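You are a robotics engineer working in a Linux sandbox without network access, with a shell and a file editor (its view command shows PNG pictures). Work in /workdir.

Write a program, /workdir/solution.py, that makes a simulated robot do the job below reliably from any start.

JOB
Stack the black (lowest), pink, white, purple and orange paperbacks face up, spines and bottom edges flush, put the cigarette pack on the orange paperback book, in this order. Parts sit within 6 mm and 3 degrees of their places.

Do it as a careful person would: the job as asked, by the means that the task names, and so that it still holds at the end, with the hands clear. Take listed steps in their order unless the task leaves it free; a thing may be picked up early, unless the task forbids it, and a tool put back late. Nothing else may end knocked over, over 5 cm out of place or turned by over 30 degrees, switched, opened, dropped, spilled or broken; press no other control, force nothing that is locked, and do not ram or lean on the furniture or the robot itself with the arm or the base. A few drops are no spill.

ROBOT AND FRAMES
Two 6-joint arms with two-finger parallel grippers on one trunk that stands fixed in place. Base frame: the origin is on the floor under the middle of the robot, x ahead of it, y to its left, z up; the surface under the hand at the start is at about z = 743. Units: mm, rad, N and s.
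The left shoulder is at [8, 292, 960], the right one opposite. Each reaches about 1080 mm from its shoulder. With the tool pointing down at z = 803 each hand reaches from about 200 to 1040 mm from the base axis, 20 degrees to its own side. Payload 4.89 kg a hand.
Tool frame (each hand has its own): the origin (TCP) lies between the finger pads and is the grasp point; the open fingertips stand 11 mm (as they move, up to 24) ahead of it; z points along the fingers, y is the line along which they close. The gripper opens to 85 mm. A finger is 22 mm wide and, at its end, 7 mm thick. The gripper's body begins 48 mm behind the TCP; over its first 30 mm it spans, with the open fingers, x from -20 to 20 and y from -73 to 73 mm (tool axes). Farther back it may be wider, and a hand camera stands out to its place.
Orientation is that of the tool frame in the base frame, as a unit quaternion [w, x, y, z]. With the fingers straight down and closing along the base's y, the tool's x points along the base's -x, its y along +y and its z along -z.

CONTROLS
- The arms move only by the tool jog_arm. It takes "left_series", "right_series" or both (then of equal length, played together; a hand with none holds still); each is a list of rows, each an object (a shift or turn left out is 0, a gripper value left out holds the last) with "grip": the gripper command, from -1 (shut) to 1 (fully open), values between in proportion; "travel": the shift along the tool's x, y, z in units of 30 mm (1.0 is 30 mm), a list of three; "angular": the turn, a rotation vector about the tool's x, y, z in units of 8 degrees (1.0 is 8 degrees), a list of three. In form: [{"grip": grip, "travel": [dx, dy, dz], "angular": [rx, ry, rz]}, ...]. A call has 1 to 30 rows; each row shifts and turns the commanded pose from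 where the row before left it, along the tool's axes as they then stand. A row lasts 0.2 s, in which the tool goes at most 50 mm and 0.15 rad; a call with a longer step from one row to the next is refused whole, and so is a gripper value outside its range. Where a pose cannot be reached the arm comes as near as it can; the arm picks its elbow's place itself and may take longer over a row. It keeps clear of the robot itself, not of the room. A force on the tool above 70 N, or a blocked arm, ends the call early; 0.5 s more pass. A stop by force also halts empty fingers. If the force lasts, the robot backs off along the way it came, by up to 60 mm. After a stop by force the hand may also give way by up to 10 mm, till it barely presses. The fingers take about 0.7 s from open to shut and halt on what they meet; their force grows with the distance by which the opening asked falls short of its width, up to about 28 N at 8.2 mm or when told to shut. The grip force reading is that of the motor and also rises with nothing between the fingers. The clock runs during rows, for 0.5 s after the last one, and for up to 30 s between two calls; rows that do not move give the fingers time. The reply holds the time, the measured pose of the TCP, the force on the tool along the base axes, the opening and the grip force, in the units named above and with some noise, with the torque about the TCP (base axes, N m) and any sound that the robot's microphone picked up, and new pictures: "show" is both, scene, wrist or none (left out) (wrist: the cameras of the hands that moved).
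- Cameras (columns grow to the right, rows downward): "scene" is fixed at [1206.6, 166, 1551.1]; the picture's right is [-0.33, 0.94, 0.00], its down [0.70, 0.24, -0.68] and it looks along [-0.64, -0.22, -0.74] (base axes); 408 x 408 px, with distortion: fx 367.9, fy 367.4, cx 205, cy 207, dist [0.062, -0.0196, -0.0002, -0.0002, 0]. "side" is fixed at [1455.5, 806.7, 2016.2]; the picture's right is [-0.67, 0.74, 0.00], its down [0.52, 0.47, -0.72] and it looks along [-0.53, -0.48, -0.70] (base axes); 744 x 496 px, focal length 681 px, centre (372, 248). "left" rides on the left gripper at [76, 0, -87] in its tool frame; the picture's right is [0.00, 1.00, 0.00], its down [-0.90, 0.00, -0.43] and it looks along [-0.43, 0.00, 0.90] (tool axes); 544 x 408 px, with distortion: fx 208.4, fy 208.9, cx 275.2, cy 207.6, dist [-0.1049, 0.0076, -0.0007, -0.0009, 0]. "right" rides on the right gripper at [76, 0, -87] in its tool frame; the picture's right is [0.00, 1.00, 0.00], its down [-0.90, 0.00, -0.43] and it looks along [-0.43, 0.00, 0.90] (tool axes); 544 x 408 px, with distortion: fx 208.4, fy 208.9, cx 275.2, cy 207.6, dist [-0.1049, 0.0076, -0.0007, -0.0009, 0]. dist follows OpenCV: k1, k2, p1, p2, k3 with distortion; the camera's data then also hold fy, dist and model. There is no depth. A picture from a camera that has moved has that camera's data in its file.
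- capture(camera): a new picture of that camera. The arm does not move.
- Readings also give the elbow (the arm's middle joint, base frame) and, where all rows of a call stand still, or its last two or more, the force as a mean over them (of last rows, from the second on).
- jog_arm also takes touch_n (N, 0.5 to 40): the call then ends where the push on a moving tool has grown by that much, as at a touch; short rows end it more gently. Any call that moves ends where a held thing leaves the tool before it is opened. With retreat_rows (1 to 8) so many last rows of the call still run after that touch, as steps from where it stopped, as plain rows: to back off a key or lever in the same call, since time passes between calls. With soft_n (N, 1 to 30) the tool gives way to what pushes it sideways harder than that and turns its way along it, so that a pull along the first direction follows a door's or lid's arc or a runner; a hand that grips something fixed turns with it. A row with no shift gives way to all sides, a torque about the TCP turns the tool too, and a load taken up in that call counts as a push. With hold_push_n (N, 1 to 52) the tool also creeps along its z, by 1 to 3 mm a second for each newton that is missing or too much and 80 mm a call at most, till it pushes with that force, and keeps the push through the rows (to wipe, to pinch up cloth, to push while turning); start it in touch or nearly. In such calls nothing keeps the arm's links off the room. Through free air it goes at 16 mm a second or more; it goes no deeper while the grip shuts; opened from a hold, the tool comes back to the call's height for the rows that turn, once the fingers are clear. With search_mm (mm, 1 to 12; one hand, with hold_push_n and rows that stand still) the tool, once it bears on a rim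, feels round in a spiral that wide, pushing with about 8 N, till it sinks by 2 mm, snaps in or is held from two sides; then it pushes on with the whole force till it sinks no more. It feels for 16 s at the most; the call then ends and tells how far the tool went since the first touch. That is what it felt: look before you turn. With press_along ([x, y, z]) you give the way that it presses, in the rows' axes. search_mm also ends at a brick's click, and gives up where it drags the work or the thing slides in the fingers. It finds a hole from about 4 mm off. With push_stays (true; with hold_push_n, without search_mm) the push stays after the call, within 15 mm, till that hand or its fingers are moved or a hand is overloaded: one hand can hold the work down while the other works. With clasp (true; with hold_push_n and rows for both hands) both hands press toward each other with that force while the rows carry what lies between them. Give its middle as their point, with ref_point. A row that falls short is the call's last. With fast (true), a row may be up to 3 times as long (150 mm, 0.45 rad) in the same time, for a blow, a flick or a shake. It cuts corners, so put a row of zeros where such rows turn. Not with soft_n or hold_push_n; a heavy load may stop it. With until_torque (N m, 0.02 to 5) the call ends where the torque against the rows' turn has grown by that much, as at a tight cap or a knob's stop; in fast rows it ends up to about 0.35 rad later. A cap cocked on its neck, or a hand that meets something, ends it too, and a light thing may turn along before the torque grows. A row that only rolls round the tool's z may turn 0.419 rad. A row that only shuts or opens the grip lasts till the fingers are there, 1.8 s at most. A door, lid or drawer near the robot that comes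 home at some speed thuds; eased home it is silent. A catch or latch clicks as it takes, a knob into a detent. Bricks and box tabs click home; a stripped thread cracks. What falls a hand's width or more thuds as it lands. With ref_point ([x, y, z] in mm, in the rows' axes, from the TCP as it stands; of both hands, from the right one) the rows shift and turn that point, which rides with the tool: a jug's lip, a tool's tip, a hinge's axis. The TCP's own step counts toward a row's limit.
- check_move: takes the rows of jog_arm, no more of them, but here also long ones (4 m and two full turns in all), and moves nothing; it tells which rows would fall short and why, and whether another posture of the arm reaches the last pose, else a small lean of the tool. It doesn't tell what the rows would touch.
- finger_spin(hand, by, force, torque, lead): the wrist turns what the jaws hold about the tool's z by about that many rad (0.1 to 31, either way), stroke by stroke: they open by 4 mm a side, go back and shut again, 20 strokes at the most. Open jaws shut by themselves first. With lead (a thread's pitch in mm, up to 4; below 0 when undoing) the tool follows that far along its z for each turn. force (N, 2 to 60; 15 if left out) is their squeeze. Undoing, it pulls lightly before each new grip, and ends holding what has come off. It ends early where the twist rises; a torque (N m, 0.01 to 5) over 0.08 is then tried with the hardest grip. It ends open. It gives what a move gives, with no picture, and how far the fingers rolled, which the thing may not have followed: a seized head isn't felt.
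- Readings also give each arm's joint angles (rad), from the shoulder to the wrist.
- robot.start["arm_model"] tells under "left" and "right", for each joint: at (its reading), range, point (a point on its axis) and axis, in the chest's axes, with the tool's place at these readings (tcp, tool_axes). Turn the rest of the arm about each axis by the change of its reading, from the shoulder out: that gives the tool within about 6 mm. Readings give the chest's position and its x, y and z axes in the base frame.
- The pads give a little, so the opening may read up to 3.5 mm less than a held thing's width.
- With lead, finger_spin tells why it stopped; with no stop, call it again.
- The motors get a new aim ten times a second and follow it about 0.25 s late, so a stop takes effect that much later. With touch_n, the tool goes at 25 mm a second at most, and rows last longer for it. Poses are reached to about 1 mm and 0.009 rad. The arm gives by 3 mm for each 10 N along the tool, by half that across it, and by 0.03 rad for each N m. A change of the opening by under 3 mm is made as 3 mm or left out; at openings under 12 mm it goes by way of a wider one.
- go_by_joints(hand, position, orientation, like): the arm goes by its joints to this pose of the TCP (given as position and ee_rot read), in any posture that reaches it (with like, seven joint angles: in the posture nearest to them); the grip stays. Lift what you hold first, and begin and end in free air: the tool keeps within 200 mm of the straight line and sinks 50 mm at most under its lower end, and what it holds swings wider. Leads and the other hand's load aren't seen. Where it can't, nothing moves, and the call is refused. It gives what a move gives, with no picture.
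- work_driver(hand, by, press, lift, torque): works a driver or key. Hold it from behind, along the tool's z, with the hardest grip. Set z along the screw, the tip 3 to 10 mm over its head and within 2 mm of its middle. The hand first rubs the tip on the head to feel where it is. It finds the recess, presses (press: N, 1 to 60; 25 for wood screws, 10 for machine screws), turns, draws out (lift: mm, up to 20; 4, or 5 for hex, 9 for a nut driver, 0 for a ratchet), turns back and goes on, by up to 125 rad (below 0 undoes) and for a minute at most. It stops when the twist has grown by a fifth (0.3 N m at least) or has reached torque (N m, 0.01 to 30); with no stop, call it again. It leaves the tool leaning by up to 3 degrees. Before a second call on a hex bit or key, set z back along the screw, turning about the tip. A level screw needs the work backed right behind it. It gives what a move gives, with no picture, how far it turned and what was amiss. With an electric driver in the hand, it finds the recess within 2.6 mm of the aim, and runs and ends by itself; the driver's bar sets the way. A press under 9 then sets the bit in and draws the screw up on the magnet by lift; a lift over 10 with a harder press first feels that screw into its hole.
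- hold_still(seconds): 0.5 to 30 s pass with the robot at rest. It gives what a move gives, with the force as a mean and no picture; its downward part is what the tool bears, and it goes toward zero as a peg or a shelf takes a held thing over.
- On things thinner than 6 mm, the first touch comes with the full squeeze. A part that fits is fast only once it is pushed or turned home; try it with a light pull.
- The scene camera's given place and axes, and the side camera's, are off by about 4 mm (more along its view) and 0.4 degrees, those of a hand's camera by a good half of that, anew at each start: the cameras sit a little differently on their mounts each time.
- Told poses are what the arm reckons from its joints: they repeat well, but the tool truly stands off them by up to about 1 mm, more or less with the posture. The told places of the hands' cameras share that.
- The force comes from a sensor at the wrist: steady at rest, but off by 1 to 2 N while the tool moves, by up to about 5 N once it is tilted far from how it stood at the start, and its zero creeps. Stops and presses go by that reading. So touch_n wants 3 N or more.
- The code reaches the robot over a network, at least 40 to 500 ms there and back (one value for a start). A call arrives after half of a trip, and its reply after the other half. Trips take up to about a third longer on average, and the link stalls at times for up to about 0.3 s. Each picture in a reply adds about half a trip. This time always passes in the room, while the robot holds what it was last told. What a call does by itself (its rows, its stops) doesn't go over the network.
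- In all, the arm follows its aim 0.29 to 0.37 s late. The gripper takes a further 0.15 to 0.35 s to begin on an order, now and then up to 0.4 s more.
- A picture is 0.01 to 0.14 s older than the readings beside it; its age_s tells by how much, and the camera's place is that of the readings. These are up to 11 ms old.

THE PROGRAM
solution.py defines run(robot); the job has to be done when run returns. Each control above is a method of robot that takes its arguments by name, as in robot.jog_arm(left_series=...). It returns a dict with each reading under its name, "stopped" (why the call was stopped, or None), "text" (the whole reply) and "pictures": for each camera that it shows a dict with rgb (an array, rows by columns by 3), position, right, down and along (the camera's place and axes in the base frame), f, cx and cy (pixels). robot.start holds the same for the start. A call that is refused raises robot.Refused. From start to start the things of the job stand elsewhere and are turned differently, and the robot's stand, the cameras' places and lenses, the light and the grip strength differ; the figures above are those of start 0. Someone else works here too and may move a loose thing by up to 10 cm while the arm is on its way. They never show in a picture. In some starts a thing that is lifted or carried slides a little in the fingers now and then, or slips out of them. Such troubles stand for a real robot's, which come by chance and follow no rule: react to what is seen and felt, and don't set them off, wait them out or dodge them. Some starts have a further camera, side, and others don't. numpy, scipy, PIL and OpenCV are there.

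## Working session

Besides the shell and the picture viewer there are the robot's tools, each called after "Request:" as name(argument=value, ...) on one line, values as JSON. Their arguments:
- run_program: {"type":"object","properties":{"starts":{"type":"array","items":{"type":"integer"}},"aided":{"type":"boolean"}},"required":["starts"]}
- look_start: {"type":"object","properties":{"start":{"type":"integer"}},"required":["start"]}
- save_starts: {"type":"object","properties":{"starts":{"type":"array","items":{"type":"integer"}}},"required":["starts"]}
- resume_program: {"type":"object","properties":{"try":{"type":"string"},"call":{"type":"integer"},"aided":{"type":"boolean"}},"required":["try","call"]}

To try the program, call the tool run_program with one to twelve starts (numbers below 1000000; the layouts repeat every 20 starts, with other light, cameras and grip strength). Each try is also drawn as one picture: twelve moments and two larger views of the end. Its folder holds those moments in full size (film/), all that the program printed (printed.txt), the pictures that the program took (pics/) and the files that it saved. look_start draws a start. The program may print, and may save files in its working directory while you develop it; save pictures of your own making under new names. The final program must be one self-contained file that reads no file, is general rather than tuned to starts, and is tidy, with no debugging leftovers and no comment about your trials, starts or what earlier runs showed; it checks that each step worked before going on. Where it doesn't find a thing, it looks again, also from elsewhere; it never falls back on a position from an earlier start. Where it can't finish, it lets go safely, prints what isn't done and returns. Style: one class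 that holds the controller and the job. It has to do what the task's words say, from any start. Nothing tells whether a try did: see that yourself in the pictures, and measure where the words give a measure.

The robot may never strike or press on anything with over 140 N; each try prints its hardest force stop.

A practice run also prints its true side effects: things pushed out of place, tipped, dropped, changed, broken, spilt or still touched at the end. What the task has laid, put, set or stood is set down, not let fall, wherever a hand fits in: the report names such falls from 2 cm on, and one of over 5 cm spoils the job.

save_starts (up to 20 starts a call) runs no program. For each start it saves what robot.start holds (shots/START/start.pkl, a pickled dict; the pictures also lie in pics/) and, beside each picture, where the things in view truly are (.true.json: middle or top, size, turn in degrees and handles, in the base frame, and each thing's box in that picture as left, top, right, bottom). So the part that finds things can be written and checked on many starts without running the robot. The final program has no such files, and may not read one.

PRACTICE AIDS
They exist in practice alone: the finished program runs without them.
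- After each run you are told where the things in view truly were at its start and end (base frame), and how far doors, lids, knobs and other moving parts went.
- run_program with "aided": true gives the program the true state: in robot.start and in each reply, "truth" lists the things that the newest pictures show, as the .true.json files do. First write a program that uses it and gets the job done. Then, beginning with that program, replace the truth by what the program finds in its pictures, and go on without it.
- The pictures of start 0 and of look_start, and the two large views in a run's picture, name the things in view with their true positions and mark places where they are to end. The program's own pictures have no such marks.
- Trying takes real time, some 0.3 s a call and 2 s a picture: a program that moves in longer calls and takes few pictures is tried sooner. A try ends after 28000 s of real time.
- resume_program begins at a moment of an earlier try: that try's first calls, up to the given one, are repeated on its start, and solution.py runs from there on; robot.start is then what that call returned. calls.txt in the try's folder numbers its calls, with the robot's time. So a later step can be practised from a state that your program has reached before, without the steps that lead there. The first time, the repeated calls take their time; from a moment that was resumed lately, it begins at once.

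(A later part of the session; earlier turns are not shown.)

```bash
cd /workdir/dev; cat p_head.py; cat p_debug.py
```

```text
"""Stacks five paperbacks flush in a given order and lays a cigarette pack on top.

The books are wider than a gripper opens, so both hands clasp a book between their open fingers. A thing that
lies on another, or out of reach, is first pushed along the table by one of its edges. All things are found by
their print, and every step is planned anew from what the cameras show.
"""
import base64
import zlib
from itertools import combinations
from types import SimpleNamespace

import cv2
import numpy as np
from scipy.optimize import least_squares
from scipy.sparse import coo_matrix
from scipy.sparse.csgraph import dijkstra
from scipy.spatial import ConvexHull
from scipy.spatial.transform import Rotation

# Lengths are in mm, angles in rad and forces in N. Levels and tip heights count from the table top.
BOOKS = ("black", "pink", "white", "purple", "orange")
PACK = "pack"
ORDER = BOOKS + (PACK,)
SIZES = {"black": (140, 232, 20.9), "pink": (140, 219, 9.0), "white": (142, 218, 12.0),
         "purple": (120, 186, 20.0), "orange": (111, 178, 15.9), PACK: (46, 86, 21.0)}
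TABLE_Z = 743.0
RIM = (312, 345)  # inner and outer radius of the round table's wooden rim
BASES = {"left": np.array([60.0, 420.0]), "right": np.array([60.0, -420.0])}
REACH = (330, 910)  # of an upright tool, from its arm's base
LEAN_GAIN = 220  # reach that a leaning tool gains, times the sine of its lean
FINGER = 22  # width of a finger
FINGER_BACK = 12  # thickness of a finger a little above its tip
FINGER_GAP = 6  # between the fingers and a book's edge as they go down
PACK_GRASP = -4  # along the pack from its middle, which keeps the fingers off the lid
PACK_OPENING = 64
PACK_LEAD = 4.5  # of the pack's middle toward its lid, so that its body lies centred on the book
QUARTER = np.pi / 2
CAMERAS = ("left", "right", "scene")
WORK_DEPTH = 645  # the hands stay this near the round table's middle, clear of what else stands on the long table
HOVER = 130  # height of the fingertips on free moves
TIP_CLEARANCE = 1.2  # between clasping fingertips and what the book lies on
CLASP_LEAN = np.radians(2.5)  # outward, so that the fingertips' inner edges bear on a book's lower half
SQUEEZE = 28
CLASP_STIFFNESS = 3.3  # N for each mm that a hand is told to go into a book's edge
PUSH_FACE = 7  # the least height of an edge that pushing fingers need
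PUSH_SHAPES = [  # slant against the edge's normal, and turn for each mm
    (0, 0), (0.13, 0), (-0.13, 0), (0, 0.0025), (0, -0.0025), (-0.13, 0.004), (0.13, -0.004)]
BRUSH = 14  # how far a pushed thing may shove a loose one
PUSH_LENGTHS = np.arange(0, 320, 15)
HANDY = np.array([620, 0])  # where both hands work with ease
DOUBTFUL = 5  # the extra cost of leaving a thing where no way to take it is seen yet
MAX_STEPS = 45
SURVEY = [  # x, y, z and heading in degrees, of the left and the right hand
    ((560, 250, 1050, 180), (560, -270, 1050, 180)),
    ((700, 130, 1000, 90), (700, -190, 1000, 270)),
    ((600, 200, 1000, 30), (600, -220, 1000, 330)),
    ((520, 330, 1000, 250), (520, -380, 1000, 110)),
    ((820, 230, 960, 150), (820, -260, 960, 210)),
]


def wrap(angle):
    return (angle + np.pi) % (2 * np.pi) - np.pi


def unit(angle):
    return np.stack([np.cos(angle), np.sin(angle)], axis=-1)


def turn_z(angle):
    c, s = np.cos(angle), np.sin(angle)
    return np.array([[c, -s, 0], [s, c, 0], [0, 0, 1]])




# ---- development wrapper
import time, pickle, traceback
np.set_printoptions(precision=1, suppress=True, linewidth=200)
TN={'black':'black paperback book','pink':'pale pink paperback book','white':'white paperback book','purple':'purple paperback book','orange':'orange paperback book','pack':'cigarette pack'}
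def run(robot):
    log=open('log.txt','w'); T={}; state=dict(calls=0,t=0,mover=None); ev=[]
    def P(*a): print('%4d %5.0f'%(state['calls'],state['t']),*a,file=log,flush=True)
    def E(*a): P(*a); ev.append(' '.join(map(str,a)))
    class Proxy:
        Refused=robot.Refused; start=robot.start
        def __getattr__(s,k):
            f=getattr(robot,k)
            def g(**kw):
                r=f(**kw); state['calls']+=1; state['t']=r.get('clock',state['t'])
                for x in r.get('truth') or []:
                    o=T.get(x['name'])
                    if o and x['name'] in TN.values() and x['name']!=TN.get(state['mover']):
                        d=np.subtract(x['centre'],o['centre'])
                        if np.linalg.norm(d)>2.5: E('  !! TRUTH moved',x['name'][:9],d,'yaw',x['yaw']-o['yaw'],'since call',o['call'])
                    T[x['name']]=dict(x,call=state['calls'])
                if r.get('stopped'): P('      STOP',r['stopped'][:100])
                elif 'short' in r.get('text','') and k=='jog_arm': P('      TEXT',[l for l in r['text'].split('\n') if 'short' in l][0][:200])
                for l in r.get('text','').split('\n'):
                    if 'thud' in l or 'sound' in l.lower(): P('      SOUND',l[-150:])
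                return r
            return g
    job=BookStacker(Proxy())
    def fmt(s): return '(%.1f %.1f %.1f)'%(s[0],s[1],np.degrees(wrap(s[2])))
    def truth(n):
        t=T.get(TN[n])
        if not t: return ''
        y=np.radians(t['yaw']); c=np.array(t['centre'][:2])+(6*unit(y+QUARTER) if n==PACK else 0)
        return 'true (%.0f %.0f %.0f) z%.0f tilt %d'%(*c,t['yaw'],t['centre'][2],t['tilt'])
    def thing(n):
        t=job.layout[n]; return '%s %s lv%.1f%s %s'%(n,fmt(t.spot),t.level,' LEAN' if t.leaning else '',truth(n))
    def hook(name,after=None,before=None):
        f=getattr(job,name)
        def g(*a,**k):
            if before: before(*a,**k)
            r=f(*a,**k)
            if after: after(r,*a,**k)
            return r
        setattr(job,name,g)
    G=globals()
    def fhook(name,after):
        f=G[name]
        def g(*a,**k):
            t0=time.time(); r=f(*a,**k); after(r,time.time()-t0,*a,**k); return r
        G[name]=g
    def planned(r,dt,name,*a):
        state['mover']=r and r[0]
        E('PLAN',name,'->',r and r[0],r and r[1] and (r[1][0],str(r[1][1]),fmt(r[1][2] if r[1][0]!='push' else r[1][2][-1])),'%.1fs'%dt)
        if not r: pickle.dump((name,a),open('fail.pkl','wb'))
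    fhook('next_step',planned)
    disc=[]
    fhook('discover',lambda r,dt,m,*a: disc.append('%s %d'%([n for n in SIZES if job.models[n] is m][0],r is not None)))
    last={}; info={}
    fhook('track',lambda r,dt,m,cams,p0: last.update(cov=coverage(m,r[1]),n=[len(s[2]) for s in r[1]],pose=r[0],d=r[0]-p0))
    def lt(): return 'cov %.2f %s d%s z%.1f tilt %.1f'%(last['cov'],last['n'],np.r_[last['d'][:3],np.degrees(last['d'][5])],last['pose'][2]-TABLE_Z,np.degrees(np.hypot(*last['pose'][3:5])))
    hook('survey',lambda r:([P('  ',thing(n)) for n in SIZES],P('  mounts',{k:np.r_[v[:3],np.degrees(v[3:])*10] for k,v in job.mounts.items()},disc)))
    prev={}
    hook('locate',lambda r,n,c: info.update({n:lt()}))
    def look_before(*a,**k): prev.update({n:job.layout[n].spot for n in SIZES}); disc.clear(); info.clear()
    def look_after(r,target=None,held=None):
        for n in info:
            o=offset(n,prev[n],job.layout[n].spot)
            if n==target or o>0: P('     see',r,thing(n),info[n],'moved %.1f'%o)
        if disc: P('     searched',disc)
    hook('look',look_after,look_before)
    hook('close_in',lambda r,n,*a: (P if r else E)('   close_in',r,n,lt()))
    hook('stack_is_unmoved',lambda r,c: (P if r else E)('   stack_unmoved',r,lt()))
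    hook('centre_for',lambda r,g,goal,c: P('   centre_for',np.r_[(r-clasp_centre(goal,g.side))[:2],np.degrees((r-clasp_centre(goal,g.side))[2])],lt()))
    def hold_after(r,grip,centre,height,squeeze=SQUEEZE,**k):
        F={h:turn_z(-centre[2])@(job.force(h)-grip.unloaded[h]) for h in BASES}
        P('      hold',fmt(centre),'h%.1f'%height,'err %.1f'%r if grip.held else 'LOST','F',F['left'],F['right'],'depth %.1f'%grip.depth,'trim',grip.trims['left'],grip.trims['right'],'turn %.2f'%np.degrees(grip.turn),
          'span %.1f'%(np.linalg.norm(job.measured('left')[0][:2]-job.measured('right')[0][:2])-2*grip.half))
    f=job.hold
    def hold(grip,centre,height,squeeze=SQUEEZE,pace=14):
        r=f(grip,centre,height,squeeze,pace); hold_after(r,grip,centre,height,squeeze); return r
    job.hold=hold
    hook('travel',lambda r,t,**k: r or P('      travel failed',{h:job.measured_stance(h)-t[h] for h in t}))
    hook('follow',lambda r,t,*a,**k: 'touch_n' in k and (P if r or k['touch_n']==3 else E)('      follow',r,k,{h:(job.measured(h)[0]-t[h][-1][:3],job.force(h),np.degrees(t[h][-1][3:])) for h in t}))
    hook('hover',lambda r,n,*a: r or E('   hover',r,n))
    hook('pinches_pack',lambda r,h: P('      pinch',r,job.reading[h+'_gripper_width'],job.reading[h+'_gripper_force']))
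    hook('in_place',lambda r,n,g: job.layout[n].level>0 and E('  in_place',n,r,'off %.1f'%offset(n,job.layout[n].spot,g),np.r_[turn_z(-g[2])[:2,:2]@(job.layout[n].spot-g)[:2],np.degrees(wrap(job.layout[n].spot[2]-g[2]))]))
    hook('add_obstacle',lambda r,b,t: np.isfinite(t) and E('  !! obstacle',b,t))
    hook('find',lambda r,n: r or E('  !! hunted',n))
    for k in ('let_go',): hook(k,before=lambda *a,k=k: E('  !!',k,*a))
    t0=time.time()
    try: job.run()
    except Exception: P(traceback.format_exc()); print(traceback.format_exc()[-400:])
    pickle.dump((job.layout,job.area),open('layout.pkl','wb'))
    if all(v in T for v in TN.values()):
        S={n:np.array([*T[TN[n]]['centre'][:2],np.radians(T[TN[n]]['yaw'])]) for n in SIZES}
        print('errors',' '.join('%.1f/%.0f'%(np.linalg.norm((S[n]-g)[:2]),np.degrees(wrap(S[n][2]-g[2]))) for n in ORDER[1:] for g in [flush(n,S['black']) if n!=PACK else S['orange']]))
    print('stack',len(job.stack),'plans',sum(e.startswith('PLAN') for e in ev),[e.strip()[:45] for e in ev if '!!' in e or 'False' in e][:8],'real %.0fs'%(time.time()-t0))
```

```bash
cd /workdir/dev; cat p_ctrl.py | head -330
```

```text
# ---------------------------------------------------------------- hand geometry
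# A stance is [x, y, z of the TCP, heading of the tool's x, lean of the wrist toward that heading].


def tool_axes(heading, lean):
    return turn_z(heading) @ np.diag([1, -1, -1]) @ Rotation.from_rotvec([0, -lean, 0]).as_matrix()


def tips_ahead(opening):
    """How far the fingertips stand ahead of the TCP."""
    return 24 - 13 * ((opening - 10) / 75) ** 2


def tip_stance(point, height, heading, lean=0.0, opening=85, edge=0.0):
    """The stance with the lowest fingertip edge at a height and the tips' point at tool x = edge over a point."""
    tip = [*point[:2], TABLE_Z + height + (FINGER / 2 - edge) * np.sin(lean)]
    return np.array([*(tip - tool_axes(heading, lean) @ [edge, 0, tips_ahead(opening)]), heading, lean])


def clasp_stances(centre, half, height):
    """Both hands facing each other, their fingers' inner edges half a span from a centre [x, y, heading]."""
    return {hand: tip_stance(centre[:2] + half * unit(centre[2] + outward), height, centre[2] + outward,
                             CLASP_LEAN, edge=-FINGER / 2) for hand, outward in (("left", 0), ("right", np.pi))}


def clasp_centre(spot, side):
    return np.array([spot[0], spot[1], QUARTER + wrap(spot[2] + (side - 1) * QUARTER)])


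def blend(starts, ends, shares):
    """Stances on the way from starts to ends; two hands go round each other rather than across."""
    paths = {hand: starts[hand] + np.outer(shares, ends[hand] - starts[hand]) for hand in ends}
    if len(ends) == 2:
        spans = [stances["left"][:2] - stances["right"][:2] for stances in (starts, ends)]
        length = np.interp(shares, [0, 1], [np.linalg.norm(span) for span in spans])
        angle = np.interp(shares, [0, 1], [np.arctan2(-span[0], span[1]) for span in spans]) + QUARTER
        middle, arm = (paths["left"][:, :2] + paths["right"][:, :2]) / 2, unit(angle) * length[:, None] / 2
        paths["left"][:, :2], paths["right"][:, :2] = middle + arm, middle - arm
    return paths


def turned_short(change):
    return np.array([change[0], change[1], wrap(change[2])])


def carrying_way(start, end, half_x, half_y, others):
    """The stops (centre, tip height) of a straight way for a load of half sizes, low over what lies beneath."""
    legs = int(max(np.linalg.norm(end[:2] - start[:2]) / 130, abs(end[2] - start[2]) / np.radians(20))) + 1
    heights = []
    for leg in range(legs):
        swept = boxes(start + np.outer((leg + np.linspace(0, 1, 6)) / legs, end - start), half_x, half_y)
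        tops = [thing.top for thing in others.values() if np.isfinite(thing.top) and gap(swept, thing.box).min() < 25]
        heights.append(max(tops + [21]) + 11)
    return [(start + (end - start) * leg / legs, max(heights[max(leg - 1, 0):leg + 1])) for leg in range(legs + 1)]


def spot_of(pose):
    return pose[[0, 1, 5]]


def offset(name, spot, other):
    """How far the worst corner of a thing lies from where it would at another spot."""
    return np.linalg.norm(corners(name, spot) - corners(name, other), axis=1).max()


# ---------------------------------------------------------------- the job


class BookStacker:
    """Drives both arms, keeps track of the things on the table and builds the stack."""

    def __init__(self, robot):
        self.robot = robot
        self.reading = robot.start
        self.models = {name: make_model(name) for name in SIZES}
        self.mounts = {camera: np.zeros(6) for camera in CAMERAS}
        self.layout, self.area, self.stack = {}, None, []
        self.aims = {hand: self.measured(hand) for hand in BASES}
        self.stances = {hand: np.array([0, 0, 0, np.pi, 0]) for hand in BASES}
        self.openings = {hand: None for hand in BASES}
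        self.placings = {name: 0 for name in SIZES}
        self.doubted = None
        self.sync()

    # ------------------------------------------------------------ moving

    def measured(self, hand):
        w, x, y, z = self.reading[hand + "_ee_rot"]
        return np.array(self.reading[hand + "_position"], float), Rotation.from_quat([x, y, z, w]).as_matrix()

    def measured_stance(self, hand):
        position, axes = self.measured(hand)
        heading = self.stances[hand][3]
        return np.array([*position, heading + wrap(np.arctan2(axes[1, 0], axes[0, 0]) - heading), np.arcsin(-axes[2, 0])])

    def force(self, hand):
        return np.array(self.reading[hand + "_force"], float)

    def sync(self):
        """Takes the measured poses as the start of the next rows; small turns of the tool are mostly tracking error."""
        for hand in BASES:
            position, axes = self.measured(hand)
            stray = Rotation.from_matrix(axes @ self.aims[hand][1].T)
            share = 1.0 if stray.magnitude() > 0.011 else 0.15
            self.aims[hand] = position, Rotation.from_rotvec(share * stray.as_rotvec()).as_matrix() @ self.aims[hand][1]
            self.stances[hand] = self.measured_stance(hand)

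    def move(self, targets, pace=35, turn=0.12, rest=0, **options):
        """One move of the hands to stances, at pace mm and turn rad a row; tells whether it ran to its end."""
        change = np.array([targets[hand] - self.stances[hand] for hand in targets])
        count = int(max(np.linalg.norm(change[:, :3], axis=1).max() / pace, abs(change[:, 3:]).sum(axis=1).max() / turn)) + 1
        while True:
            paths = blend(self.stances, targets, np.linspace(0, 1, count + 1))
            if max(np.linalg.norm(np.diff(path[:, :3], axis=0), axis=1).max() for path in paths.values()) <= pace:
                break
            count += 1
        return self.follow({hand: path[1:] for hand, path in paths.items()}, rest, **options)

    def follow(self, paths, rest=0, **options):
        """Takes the hands through stances, one a row; tells whether they ran to the end."""
        series = {}
        for hand, path in paths.items():
            rows = []
            for stance in path:
                (position, axes), self.aims[hand] = self.aims[hand], (stance[:3], tool_axes(*stance[3:]))
                turn = Rotation.from_matrix(axes.T @ self.aims[hand][1]).as_rotvec(degrees=True)
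                rows.append({"travel": (axes.T @ (stance[:3] - position) / 30).tolist(), "angular": (turn / 8).tolist()})
            series[hand + "_series"] = rows + [{}] * rest
            self.stances[hand] = path[-1].copy()
        for first in range(0, len(rows) + rest, 30):
            self.reading = self.robot.jog_arm(**{key: rows[first:first + 30] for key, rows in series.items()}, **options)
            if self.reading["stopped"]:
                self.sync()
                return False
        return True

    def travel(self, targets, tolerance=3.0, pace=35):
        """Moves through free air until the hands are at their stances; tells whether they got there."""
        for _ in range(3):
            self.sync()
            self.move(targets, pace=pace, rest=1)
            errors = np.array([self.measured_stance(hand) - targets[hand] for hand in targets])
            if np.linalg.norm(errors[:, :3], axis=1).max() < tolerance and abs(errors[:, 3:]).max() < 0.015:
                return True
        return False

    def rise(self):
        """Brings low hands straight up to where they clear everything."""
        self.sync()
        height = TABLE_Z + HOVER + tips_ahead(85)
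        low = {hand: np.array([*stance[:2], height, *stance[3:]])
               for hand, stance in self.stances.items() if stance[2] < height - 5}
        if low:
            self.travel(low, tolerance=8, pace=20)

    def set_opening(self, hand, opening):
        if self.openings[hand] != opening:
            self.reading = self.robot.jog_arm(**{hand + "_series": [{"grip": opening / 42.5 - 1}] + [{}] * 3})
            self.openings[hand] = opening

    def parked(self, hand):
        side = np.sign(BASES[hand][1])
        return np.array([470, 350 * side, TABLE_Z + 230, np.pi - 0.6 * side, 0])

    def with_other_parked(self, hand, stance):
        return {other: stance if other == hand else self.parked(other) for other in BASES}

    # ------------------------------------------------------------ looking

    def take_pictures(self, names=CAMERAS):
        views = [make_view(name, self.robot.capture(camera=name)["pictures"][name]) for name in names]
        return [(view, self.mounts[view.name]) for view in views]

    def record(self, name, pose, sightings=()):
        """Enters a seen pose into the layout, as lying flat on the table or on another thing, or as leaning."""
        thickness, spot = SIZES[name][2], spot_of(pose)
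        level, tilt = pose[2] - TABLE_Z - thickness, np.hypot(*pose[3:5])
        beneath = [thing for other, thing in without(self.layout, name).items()
                   if other in SIZES and level > thing.level + 2 and gap(outline(name, spot), thing.box) < 4]
        support = max([thing.top for thing in beneath if gap(boxes(spot, 0, 0), thing.box) < -3], default=0)
        if all(thing.top <= support and not thing.leaning for thing in beneath):
            flat = abs(level - support) < 8
        else:
            flat = abs(level - support) < 3.5 and tilt < np.radians(6 if name == PACK else 1.5)
        if flat:
            pose, level, tilt = np.array([*pose[:2], TABLE_Z + support + thickness, 0, 0, pose[5]]), support, 0
            pose = fit(pose, sightings, 0.01) if sightings else pose
        self.layout[name] = SimpleNamespace(
            pose=pose, spot=spot_of(pose), box=outline(name, spot_of(pose)), level=level,
            top=level + thickness + tilt * SIZES[name][1] / 2, leaning=not flat, fixed=False)

    def expect(self, name, spot, level):
        """Enters where a thing that was just moved should be, until it is seen."""
        self.record(name, np.array([spot[0], spot[1], TABLE_Z + level + SIZES[name][2], 0, 0, spot[2]]))

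    def locate(self, name, cameras):
        """A thing's pose and sightings, near where it was or else anywhere in the pictures; None if it is not seen."""
        model, thing = self.models[name], self.layout[name]
        pose, sightings = track(model, cameras, thing.pose)
        if coverage(model, sightings) > 0.4:
            return pose, sightings
        if things_on(name, self.layout):
            return None
        pose = discover(model, cameras, sorted({round(thing.pose[2]), round(TABLE_Z + SIZES[name][2])}))
        pose, sightings = (None, []) if pose is None else track(model, cameras, pose)
        return (pose, sightings) if sightings else None

    def look(self, target=None, held=None):
        """Updates the target and all things that have moved from new pictures; tells whether the target was seen."""
        cameras = self.take_pictures()
        covered = [name for name in self.stack if things_on(name, without(self.layout, held, PACK))]
        found = {name: self.locate(name, cameras) for name in SIZES if name != held and name not in covered}
        for name in sorted(filter(found.get, found), key=lambda name: found[name][0][2] - SIZES[name][2]):
            (pose, sightings), thing = found[name], self.layout[name]
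            moved = offset(name, spot_of(fit(thing.pose, sightings, 0.01)), thing.spot)
            if name == target or moved > (8 if name in self.stack else 4):
                self.stack = [other for other in self.stack if other != name]
                self.record(name, pose, sightings)
        return found.get(target) is not None

    def go_to_survey_stop(self, stop):
        self.rise()
        self.travel({hand: np.array([x, y, z, np.radians(heading), 0]) for hand, (x, y, z, heading) in zip(BASES, stop)})

    def find(self, name):
        """Looks for a thing from where the hands are, then from one survey stop after another.

        Tells whether the first look was enough.
        """
        if self.look(name):
            return True
        for stop in SURVEY:
            self.go_to_survey_stop(stop)
            if self.look(name):
                return False
        raise RuntimeError(f"the {self.title(name)} is not to be seen")

    def survey(self):
        """Finds the table and all things, and calibrates the cameras on them."""
        cameras, poses, table = [], {}, None
        for count, stop in enumerate(SURVEY, 1):
            self.go_to_survey_stop(stop)
            fresh = self.take_pictures()
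            cameras += fresh
            table = find_table(cameras)
            for name, model in self.models.items():
                if name not in poses:
                    pose = discover(model, fresh, [TABLE_Z + SIZES[name][2]])
                    if pose is not None:
                        poses[name] = pose
            if count >= 3 and table is not None and len(poses) == len(SIZES):
                break
        else:
            missing = [self.title(name) for name in SIZES if name not in poses] or ["table"]
            raise RuntimeError("not found: " + ", ".join(missing))
        things = []
        for name, pose in poses.items():
            alone = all(gap(outline(name, spot_of(pose)), outline(other, spot_of(poses[other]))) > -15
                        for other in SIZES if other != name)
            pose = np.array([*pose[:2], TABLE_Z + SIZES[name][2], 0, 0, pose[5]]) if alone else pose
            things.append((pose, alone, sightings_apart(self.models[name], cameras, pose)))
        self.mounts, fitted = calibrate(things)
        poses = dict(zip(poses, fitted))
        cameras = [(view, self.mounts[view.name]) for view, _ in cameras]
        found = {name: track(model, cameras, poses[name]) for name, model in self.models.items()}
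        for name in sorted(found, key=lambda name: found[name][0][2] - SIZES[name][2]):
            self.record(name, *found[name])
        self.area = work_area(table, self.layout)
        self.add_obstacle(boxes(np.array([table[0], table[1] + WORK_DEPTH + 500, 0]), 1000, 500), np.inf)

    def add_obstacle(self, box, top):
        self.layout[f"obstacle {len(self.layout)}"] = SimpleNamespace(box=box, level=0, top=top, leaning=False, fixed=True)

    def hover(self, name, stances_over):
        """Brings the hands over a thing and looks at it; tells whether it is still as planned for.

        stances_over(spot, height) gives the hands' stances with the fingertips at a height.
        """
        planned, stack = self.layout[name], list(self.stack)
        stances = stances_over(planned.spot, HOVER + planned.level / 4)
        self.rise()
        self.travel(stances, tolerance=10)
        stayed = self.find(name)
        seen = self.layout[name]
        unchanged = (offset(name, seen.spot, planned.spot) < 9 and abs(seen.level - planned.level) < 4
                     and seen.leaning == planned.leaning and self.stack == stack)
        if unchanged and not stayed:
            self.travel(stances, tolerance=10)
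        return unchanged

    def close_in(self, name, stances_over):
        """Hovers, then goes down to just above the thing for a last look, which may put the step off once."""
        if not self.hover(name, stances_over):
            return False
        seen, model = self.layout[name], self.models[name]
        self.travel(stances_over(seen.spot, max(seen.top, 21) + 24), tolerance=1.0, pace=25)
        pose, sightings = track(model, self.take_pictures(BASES), seen.pose)
        unmoved = coverage(model, sightings) > 0.15 and offset(name, spot_of(pose), seen.spot) < 4
        self.doubted = None if unmoved or self.doubted == name else name
        return self.doubted is None

    def descend(self, targets):
        """Lowers the fingers beside a thing, feeling their way; tells whether nothing was in it.

        Unless a new look explains what they came down on, its place is avoided from then on.
        """
        self.sync()
        if self.move({hand: stance + [0, 0, 1.5, 0, 0] for hand, stance in targets.items()}, pace=5, touch_n=5):
            self.travel(targets, tolerance=0.8, pace=4)
            return True
        hand, before = max(targets, key=lambda hand: self.force(hand)[2]), dict(self.layout)
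        position, axes = self.measured(hand)
        tips = position + axes[:, 2] * tips_ahead(self.openings[hand])
        fingers = boxes(np.array([*tips[:2], self.stances[hand][3]]), 5, self.openings[hand] / 2 + 7)
        self.rise()
        self.look()
        if all(offset(name, before[name].spot, self.layout[name].spot) < 3 for name in SIZES):
            self.add_obstacle(fingers, max(tips[2] - TABLE_Z, 15))
        return False

    # ------------------------------------------------------------ pushing

    def push(self, name, hand, quarter, side, way):
        """Slides a thing along a way of spots, with the fingers of one hand behind an edge."""
        thing, opening, places = self.layout[name], push_opening(name), push_places(name, way, side, quarter)
        beneath = [other.top for key, other in without(self.layout, name).items()
                   if other.top <= SIZES[name][2] - PUSH_FACE and finger_room(places, opening, {key: other}, 0).min() < 10]
        height = max(beneath, default=0) + 2.5
```

```bash
cd /workdir/dev; cat p_ctrl.py | tail -n +331
```

```text
        lean, middle = push_lean(hand, places)[0].max(), easy_heading(hand, places[0])
        first = middle + wrap(places[0, 2] - middle)
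        overhang = (thing.top - height) * np.tan(lean)
        if quarter % 2:
            depth, edge = opening / 2 + FINGER_BACK, overhang * np.cos(lean)
        else:
            depth, edge = (overhang, FINGER / 2) if quarter else (0, -FINGER / 2)

        def stance(spot, tips, back=FINGER_GAP):
            point = facing(name, spot, side, depth + back)
            return tip_stance(point, tips, first + wrap(spot[2] - way[0, 2]), lean, opening, edge)

        def lookout(spot, tips):
            return self.with_other_parked(hand, stance(spot, tips, -60 if quarter == 2 else 0))

        self.set_opening(hand, opening)
        if not self.hover(name, lookout):
            return
        spots = way + np.outer(np.linspace(1, 0, len(way)), turned_short(self.layout[name].spot - way[0]))
        self.travel({hand: stance(spots[0], max(thing.top, 21) + 24)}, tolerance=1.5, pace=25)
        if not self.descend({hand: stance(spots[0], height)}):
            return
        self.sync()
        if self.follow({hand: [stance(spot, height, 0) for spot in spots]}, touch_n=12):
            self.expect(name, spots[-1], 0)
        self.sync()
        backward = unit(self.stances[hand][3] - quarter * QUARTER)
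        self.move({hand: self.stances[hand] + [*(8 * backward), 1, 0, 0]}, pace=4)
        self.rise()
        self.find(name)

    # ------------------------------------------------------------ carrying books

    def hold(self, grip, centre, height, squeeze=SQUEEZE, pace=14):
        """Moves a clasp to a centre [x, y, heading] and tip height, and notes how the arms gave way, for the next move.

        Gives the largest error that was left. Once the book is no longer held, it does nothing.
        """
        grip.depth += (squeeze - grip.squeeze) / CLASP_STIFFNESS
        grip.centre, grip.height, grip.squeeze = centre, height, squeeze
        targets = clasp_stances(centre + [0, 0, grip.turn], grip.half - grip.depth, height)
        for hand in BASES:
            targets[hand][:3] += turn_z(centre[2]) @ grip.trims[hand]
        grip.held = grip.held and self.move(targets, pace=pace, turn=0.055, rest=2)
        ideal, errors, loads = clasp_stances(centre, grip.half, height), {}, {}
        for hand in BASES:
            position, axes = self.measured(hand)
            bend = (axes - tool_axes(*ideal[hand][3:])) @ [-FINGER / 2, 0, tips_ahead(85)]
            errors[hand] = turn_z(-centre[2]) @ (position - ideal[hand][:3] + bend)
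            loads[hand] = turn_z(-centre[2]) @ (self.force(hand) - grip.unloaded[hand])
        pressing, narrowed = (loads["left"][0] - loads["right"][0]) / 2, errors["right"][0] - errors["left"][0]
        grip.held = grip.held and narrowed < 7 and pressing > 0.3 * squeeze
        if not grip.held:
            return 0.0
        twist = np.mean([self.measured_stance(hand)[3] - ideal[hand][3] for hand in BASES])
        errors["left"][0] = errors["right"][0] = (errors["left"][0] + errors["right"][0]) / 2
        grip.borne = max(load[2] for load in loads.values())
        for hand in BASES:
            grip.trims[hand] = np.clip(grip.trims[hand] - 0.8 * errors[hand], -10, 10)
        grip.turn -= 0.7 * twist
        grip.depth = min(grip.depth + 0.7 * (squeeze - pressing) / CLASP_STIFFNESS, 15)
        return max(abs(error).max() for error in errors.values())

    def convey(self, grip, end):
        """Carries the clasped book to a centre, low over what lies on the way."""
        (start, height), *stops = carrying_way(grip.centre, end, grip.half + FINGER, grip.across,
                                               without(self.layout, grip.name))
        if grip.height < height - 2:
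            self.hold(grip, start, height, pace=8)
        for centre, height in stops if (start != end).any() else ():
            self.hold(grip, centre, height)

    def clasp(self, name, side):
        """Lowers the fingers beside a book and squeezes it; gives the state of the clasp, or None."""
        half, across = SIZES[name][side % 2] / 2, SIZES[name][1 - side % 2] / 2
        for hand in BASES:
            self.set_opening(hand, 85)

        def stances(spot, height):
            return clasp_stances(clasp_centre(spot, side), half + FINGER_GAP, height)

        if not self.close_in(name, stances):
            return None
        thing = self.layout[name]
        height = thing.level + TIP_CLEARANCE
        if not self.descend(stances(thing.spot, height)):
            return None
        grip = SimpleNamespace(name=name, side=side, half=half, across=across, held=True, squeeze=0, depth=0.0, turn=0.0,
                               trims={hand: np.zeros(3) for hand in BASES},
                               unloaded={hand: self.force(hand) for hand in BASES})
        for squeeze in (SQUEEZE / 2, SQUEEZE):
            self.hold(grip, clasp_centre(thing.spot, side), height, squeeze, pace=2)
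        return grip

    def let_go(self):
        """Takes both hands outward, off whatever is between them."""
        self.sync()
        self.travel({hand: stance + [*(16 * unit(stance[3])), 1, 0, 0] for hand, stance in self.stances.items()}, pace=4)

    def set_down(self, grip, centre, level, insist):
        """Lowers the clasped book onto a level and eases the fingers off it; tells whether it did.

        Unless told to insist, it keeps hold of a book that comes down on something too early.
        """
        height = level + TIP_CLEARANCE
        for above, pace in ((3, 5), (-0.3, 1.5)):
            for _ in range(4):
                error = self.hold(grip, centre, height + above, pace=pace)
                if not grip.held or (above > 0 and grip.borne > 6 and not insist):
                    return False
                if error < 0.7:
                    break
        for squeeze in (SQUEEZE / 2, 0):
            common = (grip.trims["left"] + grip.trims["right"]) / 2
            for hand in BASES:
                grip.trims[hand] = common + (grip.trims[hand] - common) * squeeze / grip.squeeze
            self.hold(grip, centre, height, squeeze, pace=1.5)
        self.travel(clasp_stances(centre, grip.half + FINGER_GAP, height + 1), pace=2.5)
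        return True

    def stack_is_unmoved(self, cameras):
        top = self.stack[-1]
        pose, sightings = track(self.models[top], cameras, self.layout[top].pose)
        return coverage(self.models[top], sightings) > 0.12 and offset(top, spot_of(pose), self.layout[top].spot) < 7

    def centre_for(self, grip, goal, cameras):
        """The clasp's centre that brings its book to a goal, allowing for it if the book has slid in the fingers."""
        model, centre = self.models[grip.name], clasp_centre(goal, grip.side)
        face = TABLE_Z + grip.height - TIP_CLEARANCE + SIZES[grip.name][2]
        due = np.array([*grip.centre[:2], face, 0, 0, grip.centre[2] - grip.side * QUARTER])
        pose, sightings = track(model, cameras, due)
        slid = clasp_centre(spot_of(pose), grip.side) - grip.centre
        if coverage(model, sightings) < 0.3 or np.linalg.norm(slid[:2]) < 6:
            return centre
        return centre - turn_z(centre[2] - grip.centre[2]) @ (slid * [1, 1, 0])

    def pause_before(self, grip, goal, level):
        """A centre beside the stack from which the cameras still see its top."""
        pauses = np.array([shifted(clasp_centre(goal, grip.side), along) for along in (-120, 120, -90, 90)])
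        costs = clasp_costs(grip.name, pauses - [0, 0, grip.side * QUARTER], level, {})[:, grip.side] + [0, 0, 0.3, 0.3]
        costs += np.linalg.norm(pauses[:, :2] - grip.centre[:2], axis=1) / 1500
        return pauses[np.argmin(costs)] if np.isfinite(costs.min()) else grip.centre

    def free_place(self, grip, wanted):
        """The wanted spot if the clasped book can still be put on the table there, else a near one where it can."""
        others = without(self.layout, grip.name)
        places = np.vstack([wanted, free_spots(grip.name, others, self.area)])
        costs = clasp_costs(grip.name, places, 0, others)[:, grip.side] + strain(room(outline(grip.name, places), others), 8)
        return places[np.argmin(costs + np.linalg.norm(corners(grip.name, places) - corners(grip.name, wanted)[:, None], axis=2).max(0) / 20)]

    def carry(self, name, side, goal, onto_stack):
        """Carries a book to a spot on the table or on the stack, checking on the way that its place is as planned."""
        origin, stack = self.layout[name].spot, list(self.stack)
        grip = self.clasp(name, side)
        if grip is None:
            return
        lookout, placed = grip.centre, False
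        for last_try in (False, False, True):
            self.convey(grip, lookout)
            if not grip.held:
                break
            self.look(held=name)
            if onto_stack and self.stack != stack:
                onto_stack, goal = False, origin
            goal, level = (goal, stack_level(name)) if onto_stack else (self.free_place(grip, goal), 0)
            end = clasp_centre(goal, side)
            if onto_stack:
                self.convey(grip, self.pause_before(grip, goal, level))
                cameras = self.take_pictures()
                if not (last_try or self.stack_is_unmoved(cameras)):
                    continue
                end = self.centre_for(grip, goal, cameras)
            self.convey(grip, end)
            placed = self.set_down(grip, end, level, insist=last_try)
            if placed:
                break
        if placed:
            self.expect(name, goal, level)
            self.placings[name] += onto_stack
        else:
            self.let_go()
        self.rise()
        self.find(name)

    # ------------------------------------------------------------ the pack

    def pinch_headings(self, hand, start, goal):
        """The hand's headings at taking and at putting the pack that stay farthest from its wrist's limits."""
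        middles = [easy_heading(hand, spot) for spot in (start, goal)]
        options = []
        for first in start[2] + QUARTER + np.pi * np.arange(-4, 5):
            for second in first + wrap(goal[2] - start[2]) + np.pi * np.arange(-2, 3):
                strained = max(abs(first - middles[0]), abs(second - middles[1]))
                reversed_end = np.cos(second - first - goal[2] + start[2]) < 0
                options.append((strained > np.radians(168), reversed_end, strained, first, second))
        return min(options)[3:]

    def carry_pack(self, hand, goal, onto_stack):
        """Pinches the pack across its width and sets it on the table or on the stack."""
        planned, width, level = self.layout[PACK].spot, SIZES[PACK][0], stack_level(PACK) * onto_stack
        first, second = self.pinch_headings(hand, planned, goal)
        goal = shifted(np.array([*shifted(goal, 0, -PACK_LEAD)[:2], planned[2] + second - first]), 0, PACK_LEAD)

        def centre(spot):
            return np.array([*shifted(spot, 0, PACK_GRASP)[:2], first + wrap(spot[2] - planned[2])])

        def stance(middle, height):
            return tip_stance(middle, height, middle[2], opening=width)

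        self.set_opening(hand, PACK_OPENING)
        if not self.close_in(PACK, lambda spot, height: self.with_other_parked(hand, stance(centre(spot), height))):
            return
        pack, end = self.layout[PACK], np.array([*centre(goal)[:2], second])
        if not self.descend({hand: stance(centre(pack.spot), pack.level + 3)}):
            return
        self.set_opening(hand, width - 4)
        for middle, height in carrying_way(centre(pack.spot), end, 50, 50, without(self.layout, PACK)):
            if self.pinches_pack(hand):
                self.move({hand: stance(middle, height + 3)}, pace=20)
        if self.pinches_pack(hand):
            self.travel({hand: stance(end, level + 12)}, tolerance=1.0, pace=5)
            self.sync()
            self.move({hand: stance(end, level + 2)}, pace=1.5, touch_n=3)
            self.expect(PACK, goal, level)
            self.placings[PACK] += onto_stack
        self.set_opening(hand, PACK_OPENING)
        self.rise()
        self.travel({hand: stance(self.stances[hand][[0, 1, 3]], HOVER + level / 2)}, tolerance=10)
        self.find(PACK)

    def pinches_pack(self, hand):
        return self.reading[hand + "_gripper_width"] > SIZES[PACK][0] - 3.7

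    # ------------------------------------------------------------ the whole job

    @staticmethod
    def title(name):
        return "cigarette pack" if name == PACK else name + " book"

    def in_place(self, name, goal):
        """Whether a thing lies in the stack as it should; the demand eases a little with each new attempt."""
        thing = self.layout[name]
        goals = [goal, shifted(goal, 0, -2 * PACK_LEAD) + [0, 0, np.pi]] if name == PACK else [goal]
        error = min(max(np.linalg.norm((thing.spot - spot)[:2]) / 2.5, abs(wrap(thing.spot - spot)[2]) / np.radians(1.3))
                    for spot in goals)
        eased = min(1 + 0.25 * max(self.placings[name] - 1, 0), 1.7)
        return not thing.leaning and abs(thing.level - stack_level(name)) < 1 and error < eased

    def take_into_stack(self, name):
        self.stack.append(name)
        self.layout[name].fixed = True

    def found_stack(self, name):
        """Measures the lowest book from where the others will be measured, and starts the stack if it lies as planned."""
        planned = self.layout[name]
        side = np.argmin(clasp_costs(name, planned.spot, 0, {}))
        self.rise()
        self.travel(clasp_stances(clasp_centre(planned.spot, side), SIZES[name][side % 2] / 2, HOVER), tolerance=10)
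        if self.find(name) and not self.layout[name].leaning and offset(name, self.layout[name].spot, planned.spot) < 9:
            self.take_into_stack(name)

    def build(self):
        for _ in range(MAX_STEPS):
            name = ORDER[len(self.stack)]
            goal = flush(name, self.layout[BOOKS[0]].spot)
            if self.stack and self.in_place(name, goal):
                self.take_into_stack(name)
                if name == PACK:
                    return
                continue
            mover, step = next_step(name, self.layout, self.area, goal) or (None, None)
            if mover is None:
                raise RuntimeError(f"there is no way to get the {self.title(name)} to its place")
            if step is None:
                self.found_stack(name)
            elif step[0] == "push":
                self.push(mover, *step[1], step[2])
            elif mover == PACK:
                self.carry_pack(list(BASES)[step[1]], step[2], onto_stack=step[0] == "stack")
            else:
                self.carry(mover, step[1], step[2], onto_stack=step[0] == "stack")
        raise RuntimeError("too many attempts")

    def run(self):
        try:
            self.survey()
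            self.build()
        except (RuntimeError, self.robot.Refused) as trouble:
            undone = [self.title(name) for name in ORDER if name not in self.stack]
            print(f"Stopped: {trouble}. Not in the stack: {', '.join(undone)}.")
        self.rise()
        self.travel({hand: self.parked(hand) for hand in BASES}, tolerance=10)


def run(robot):
    BookStacker(robot).run()
```

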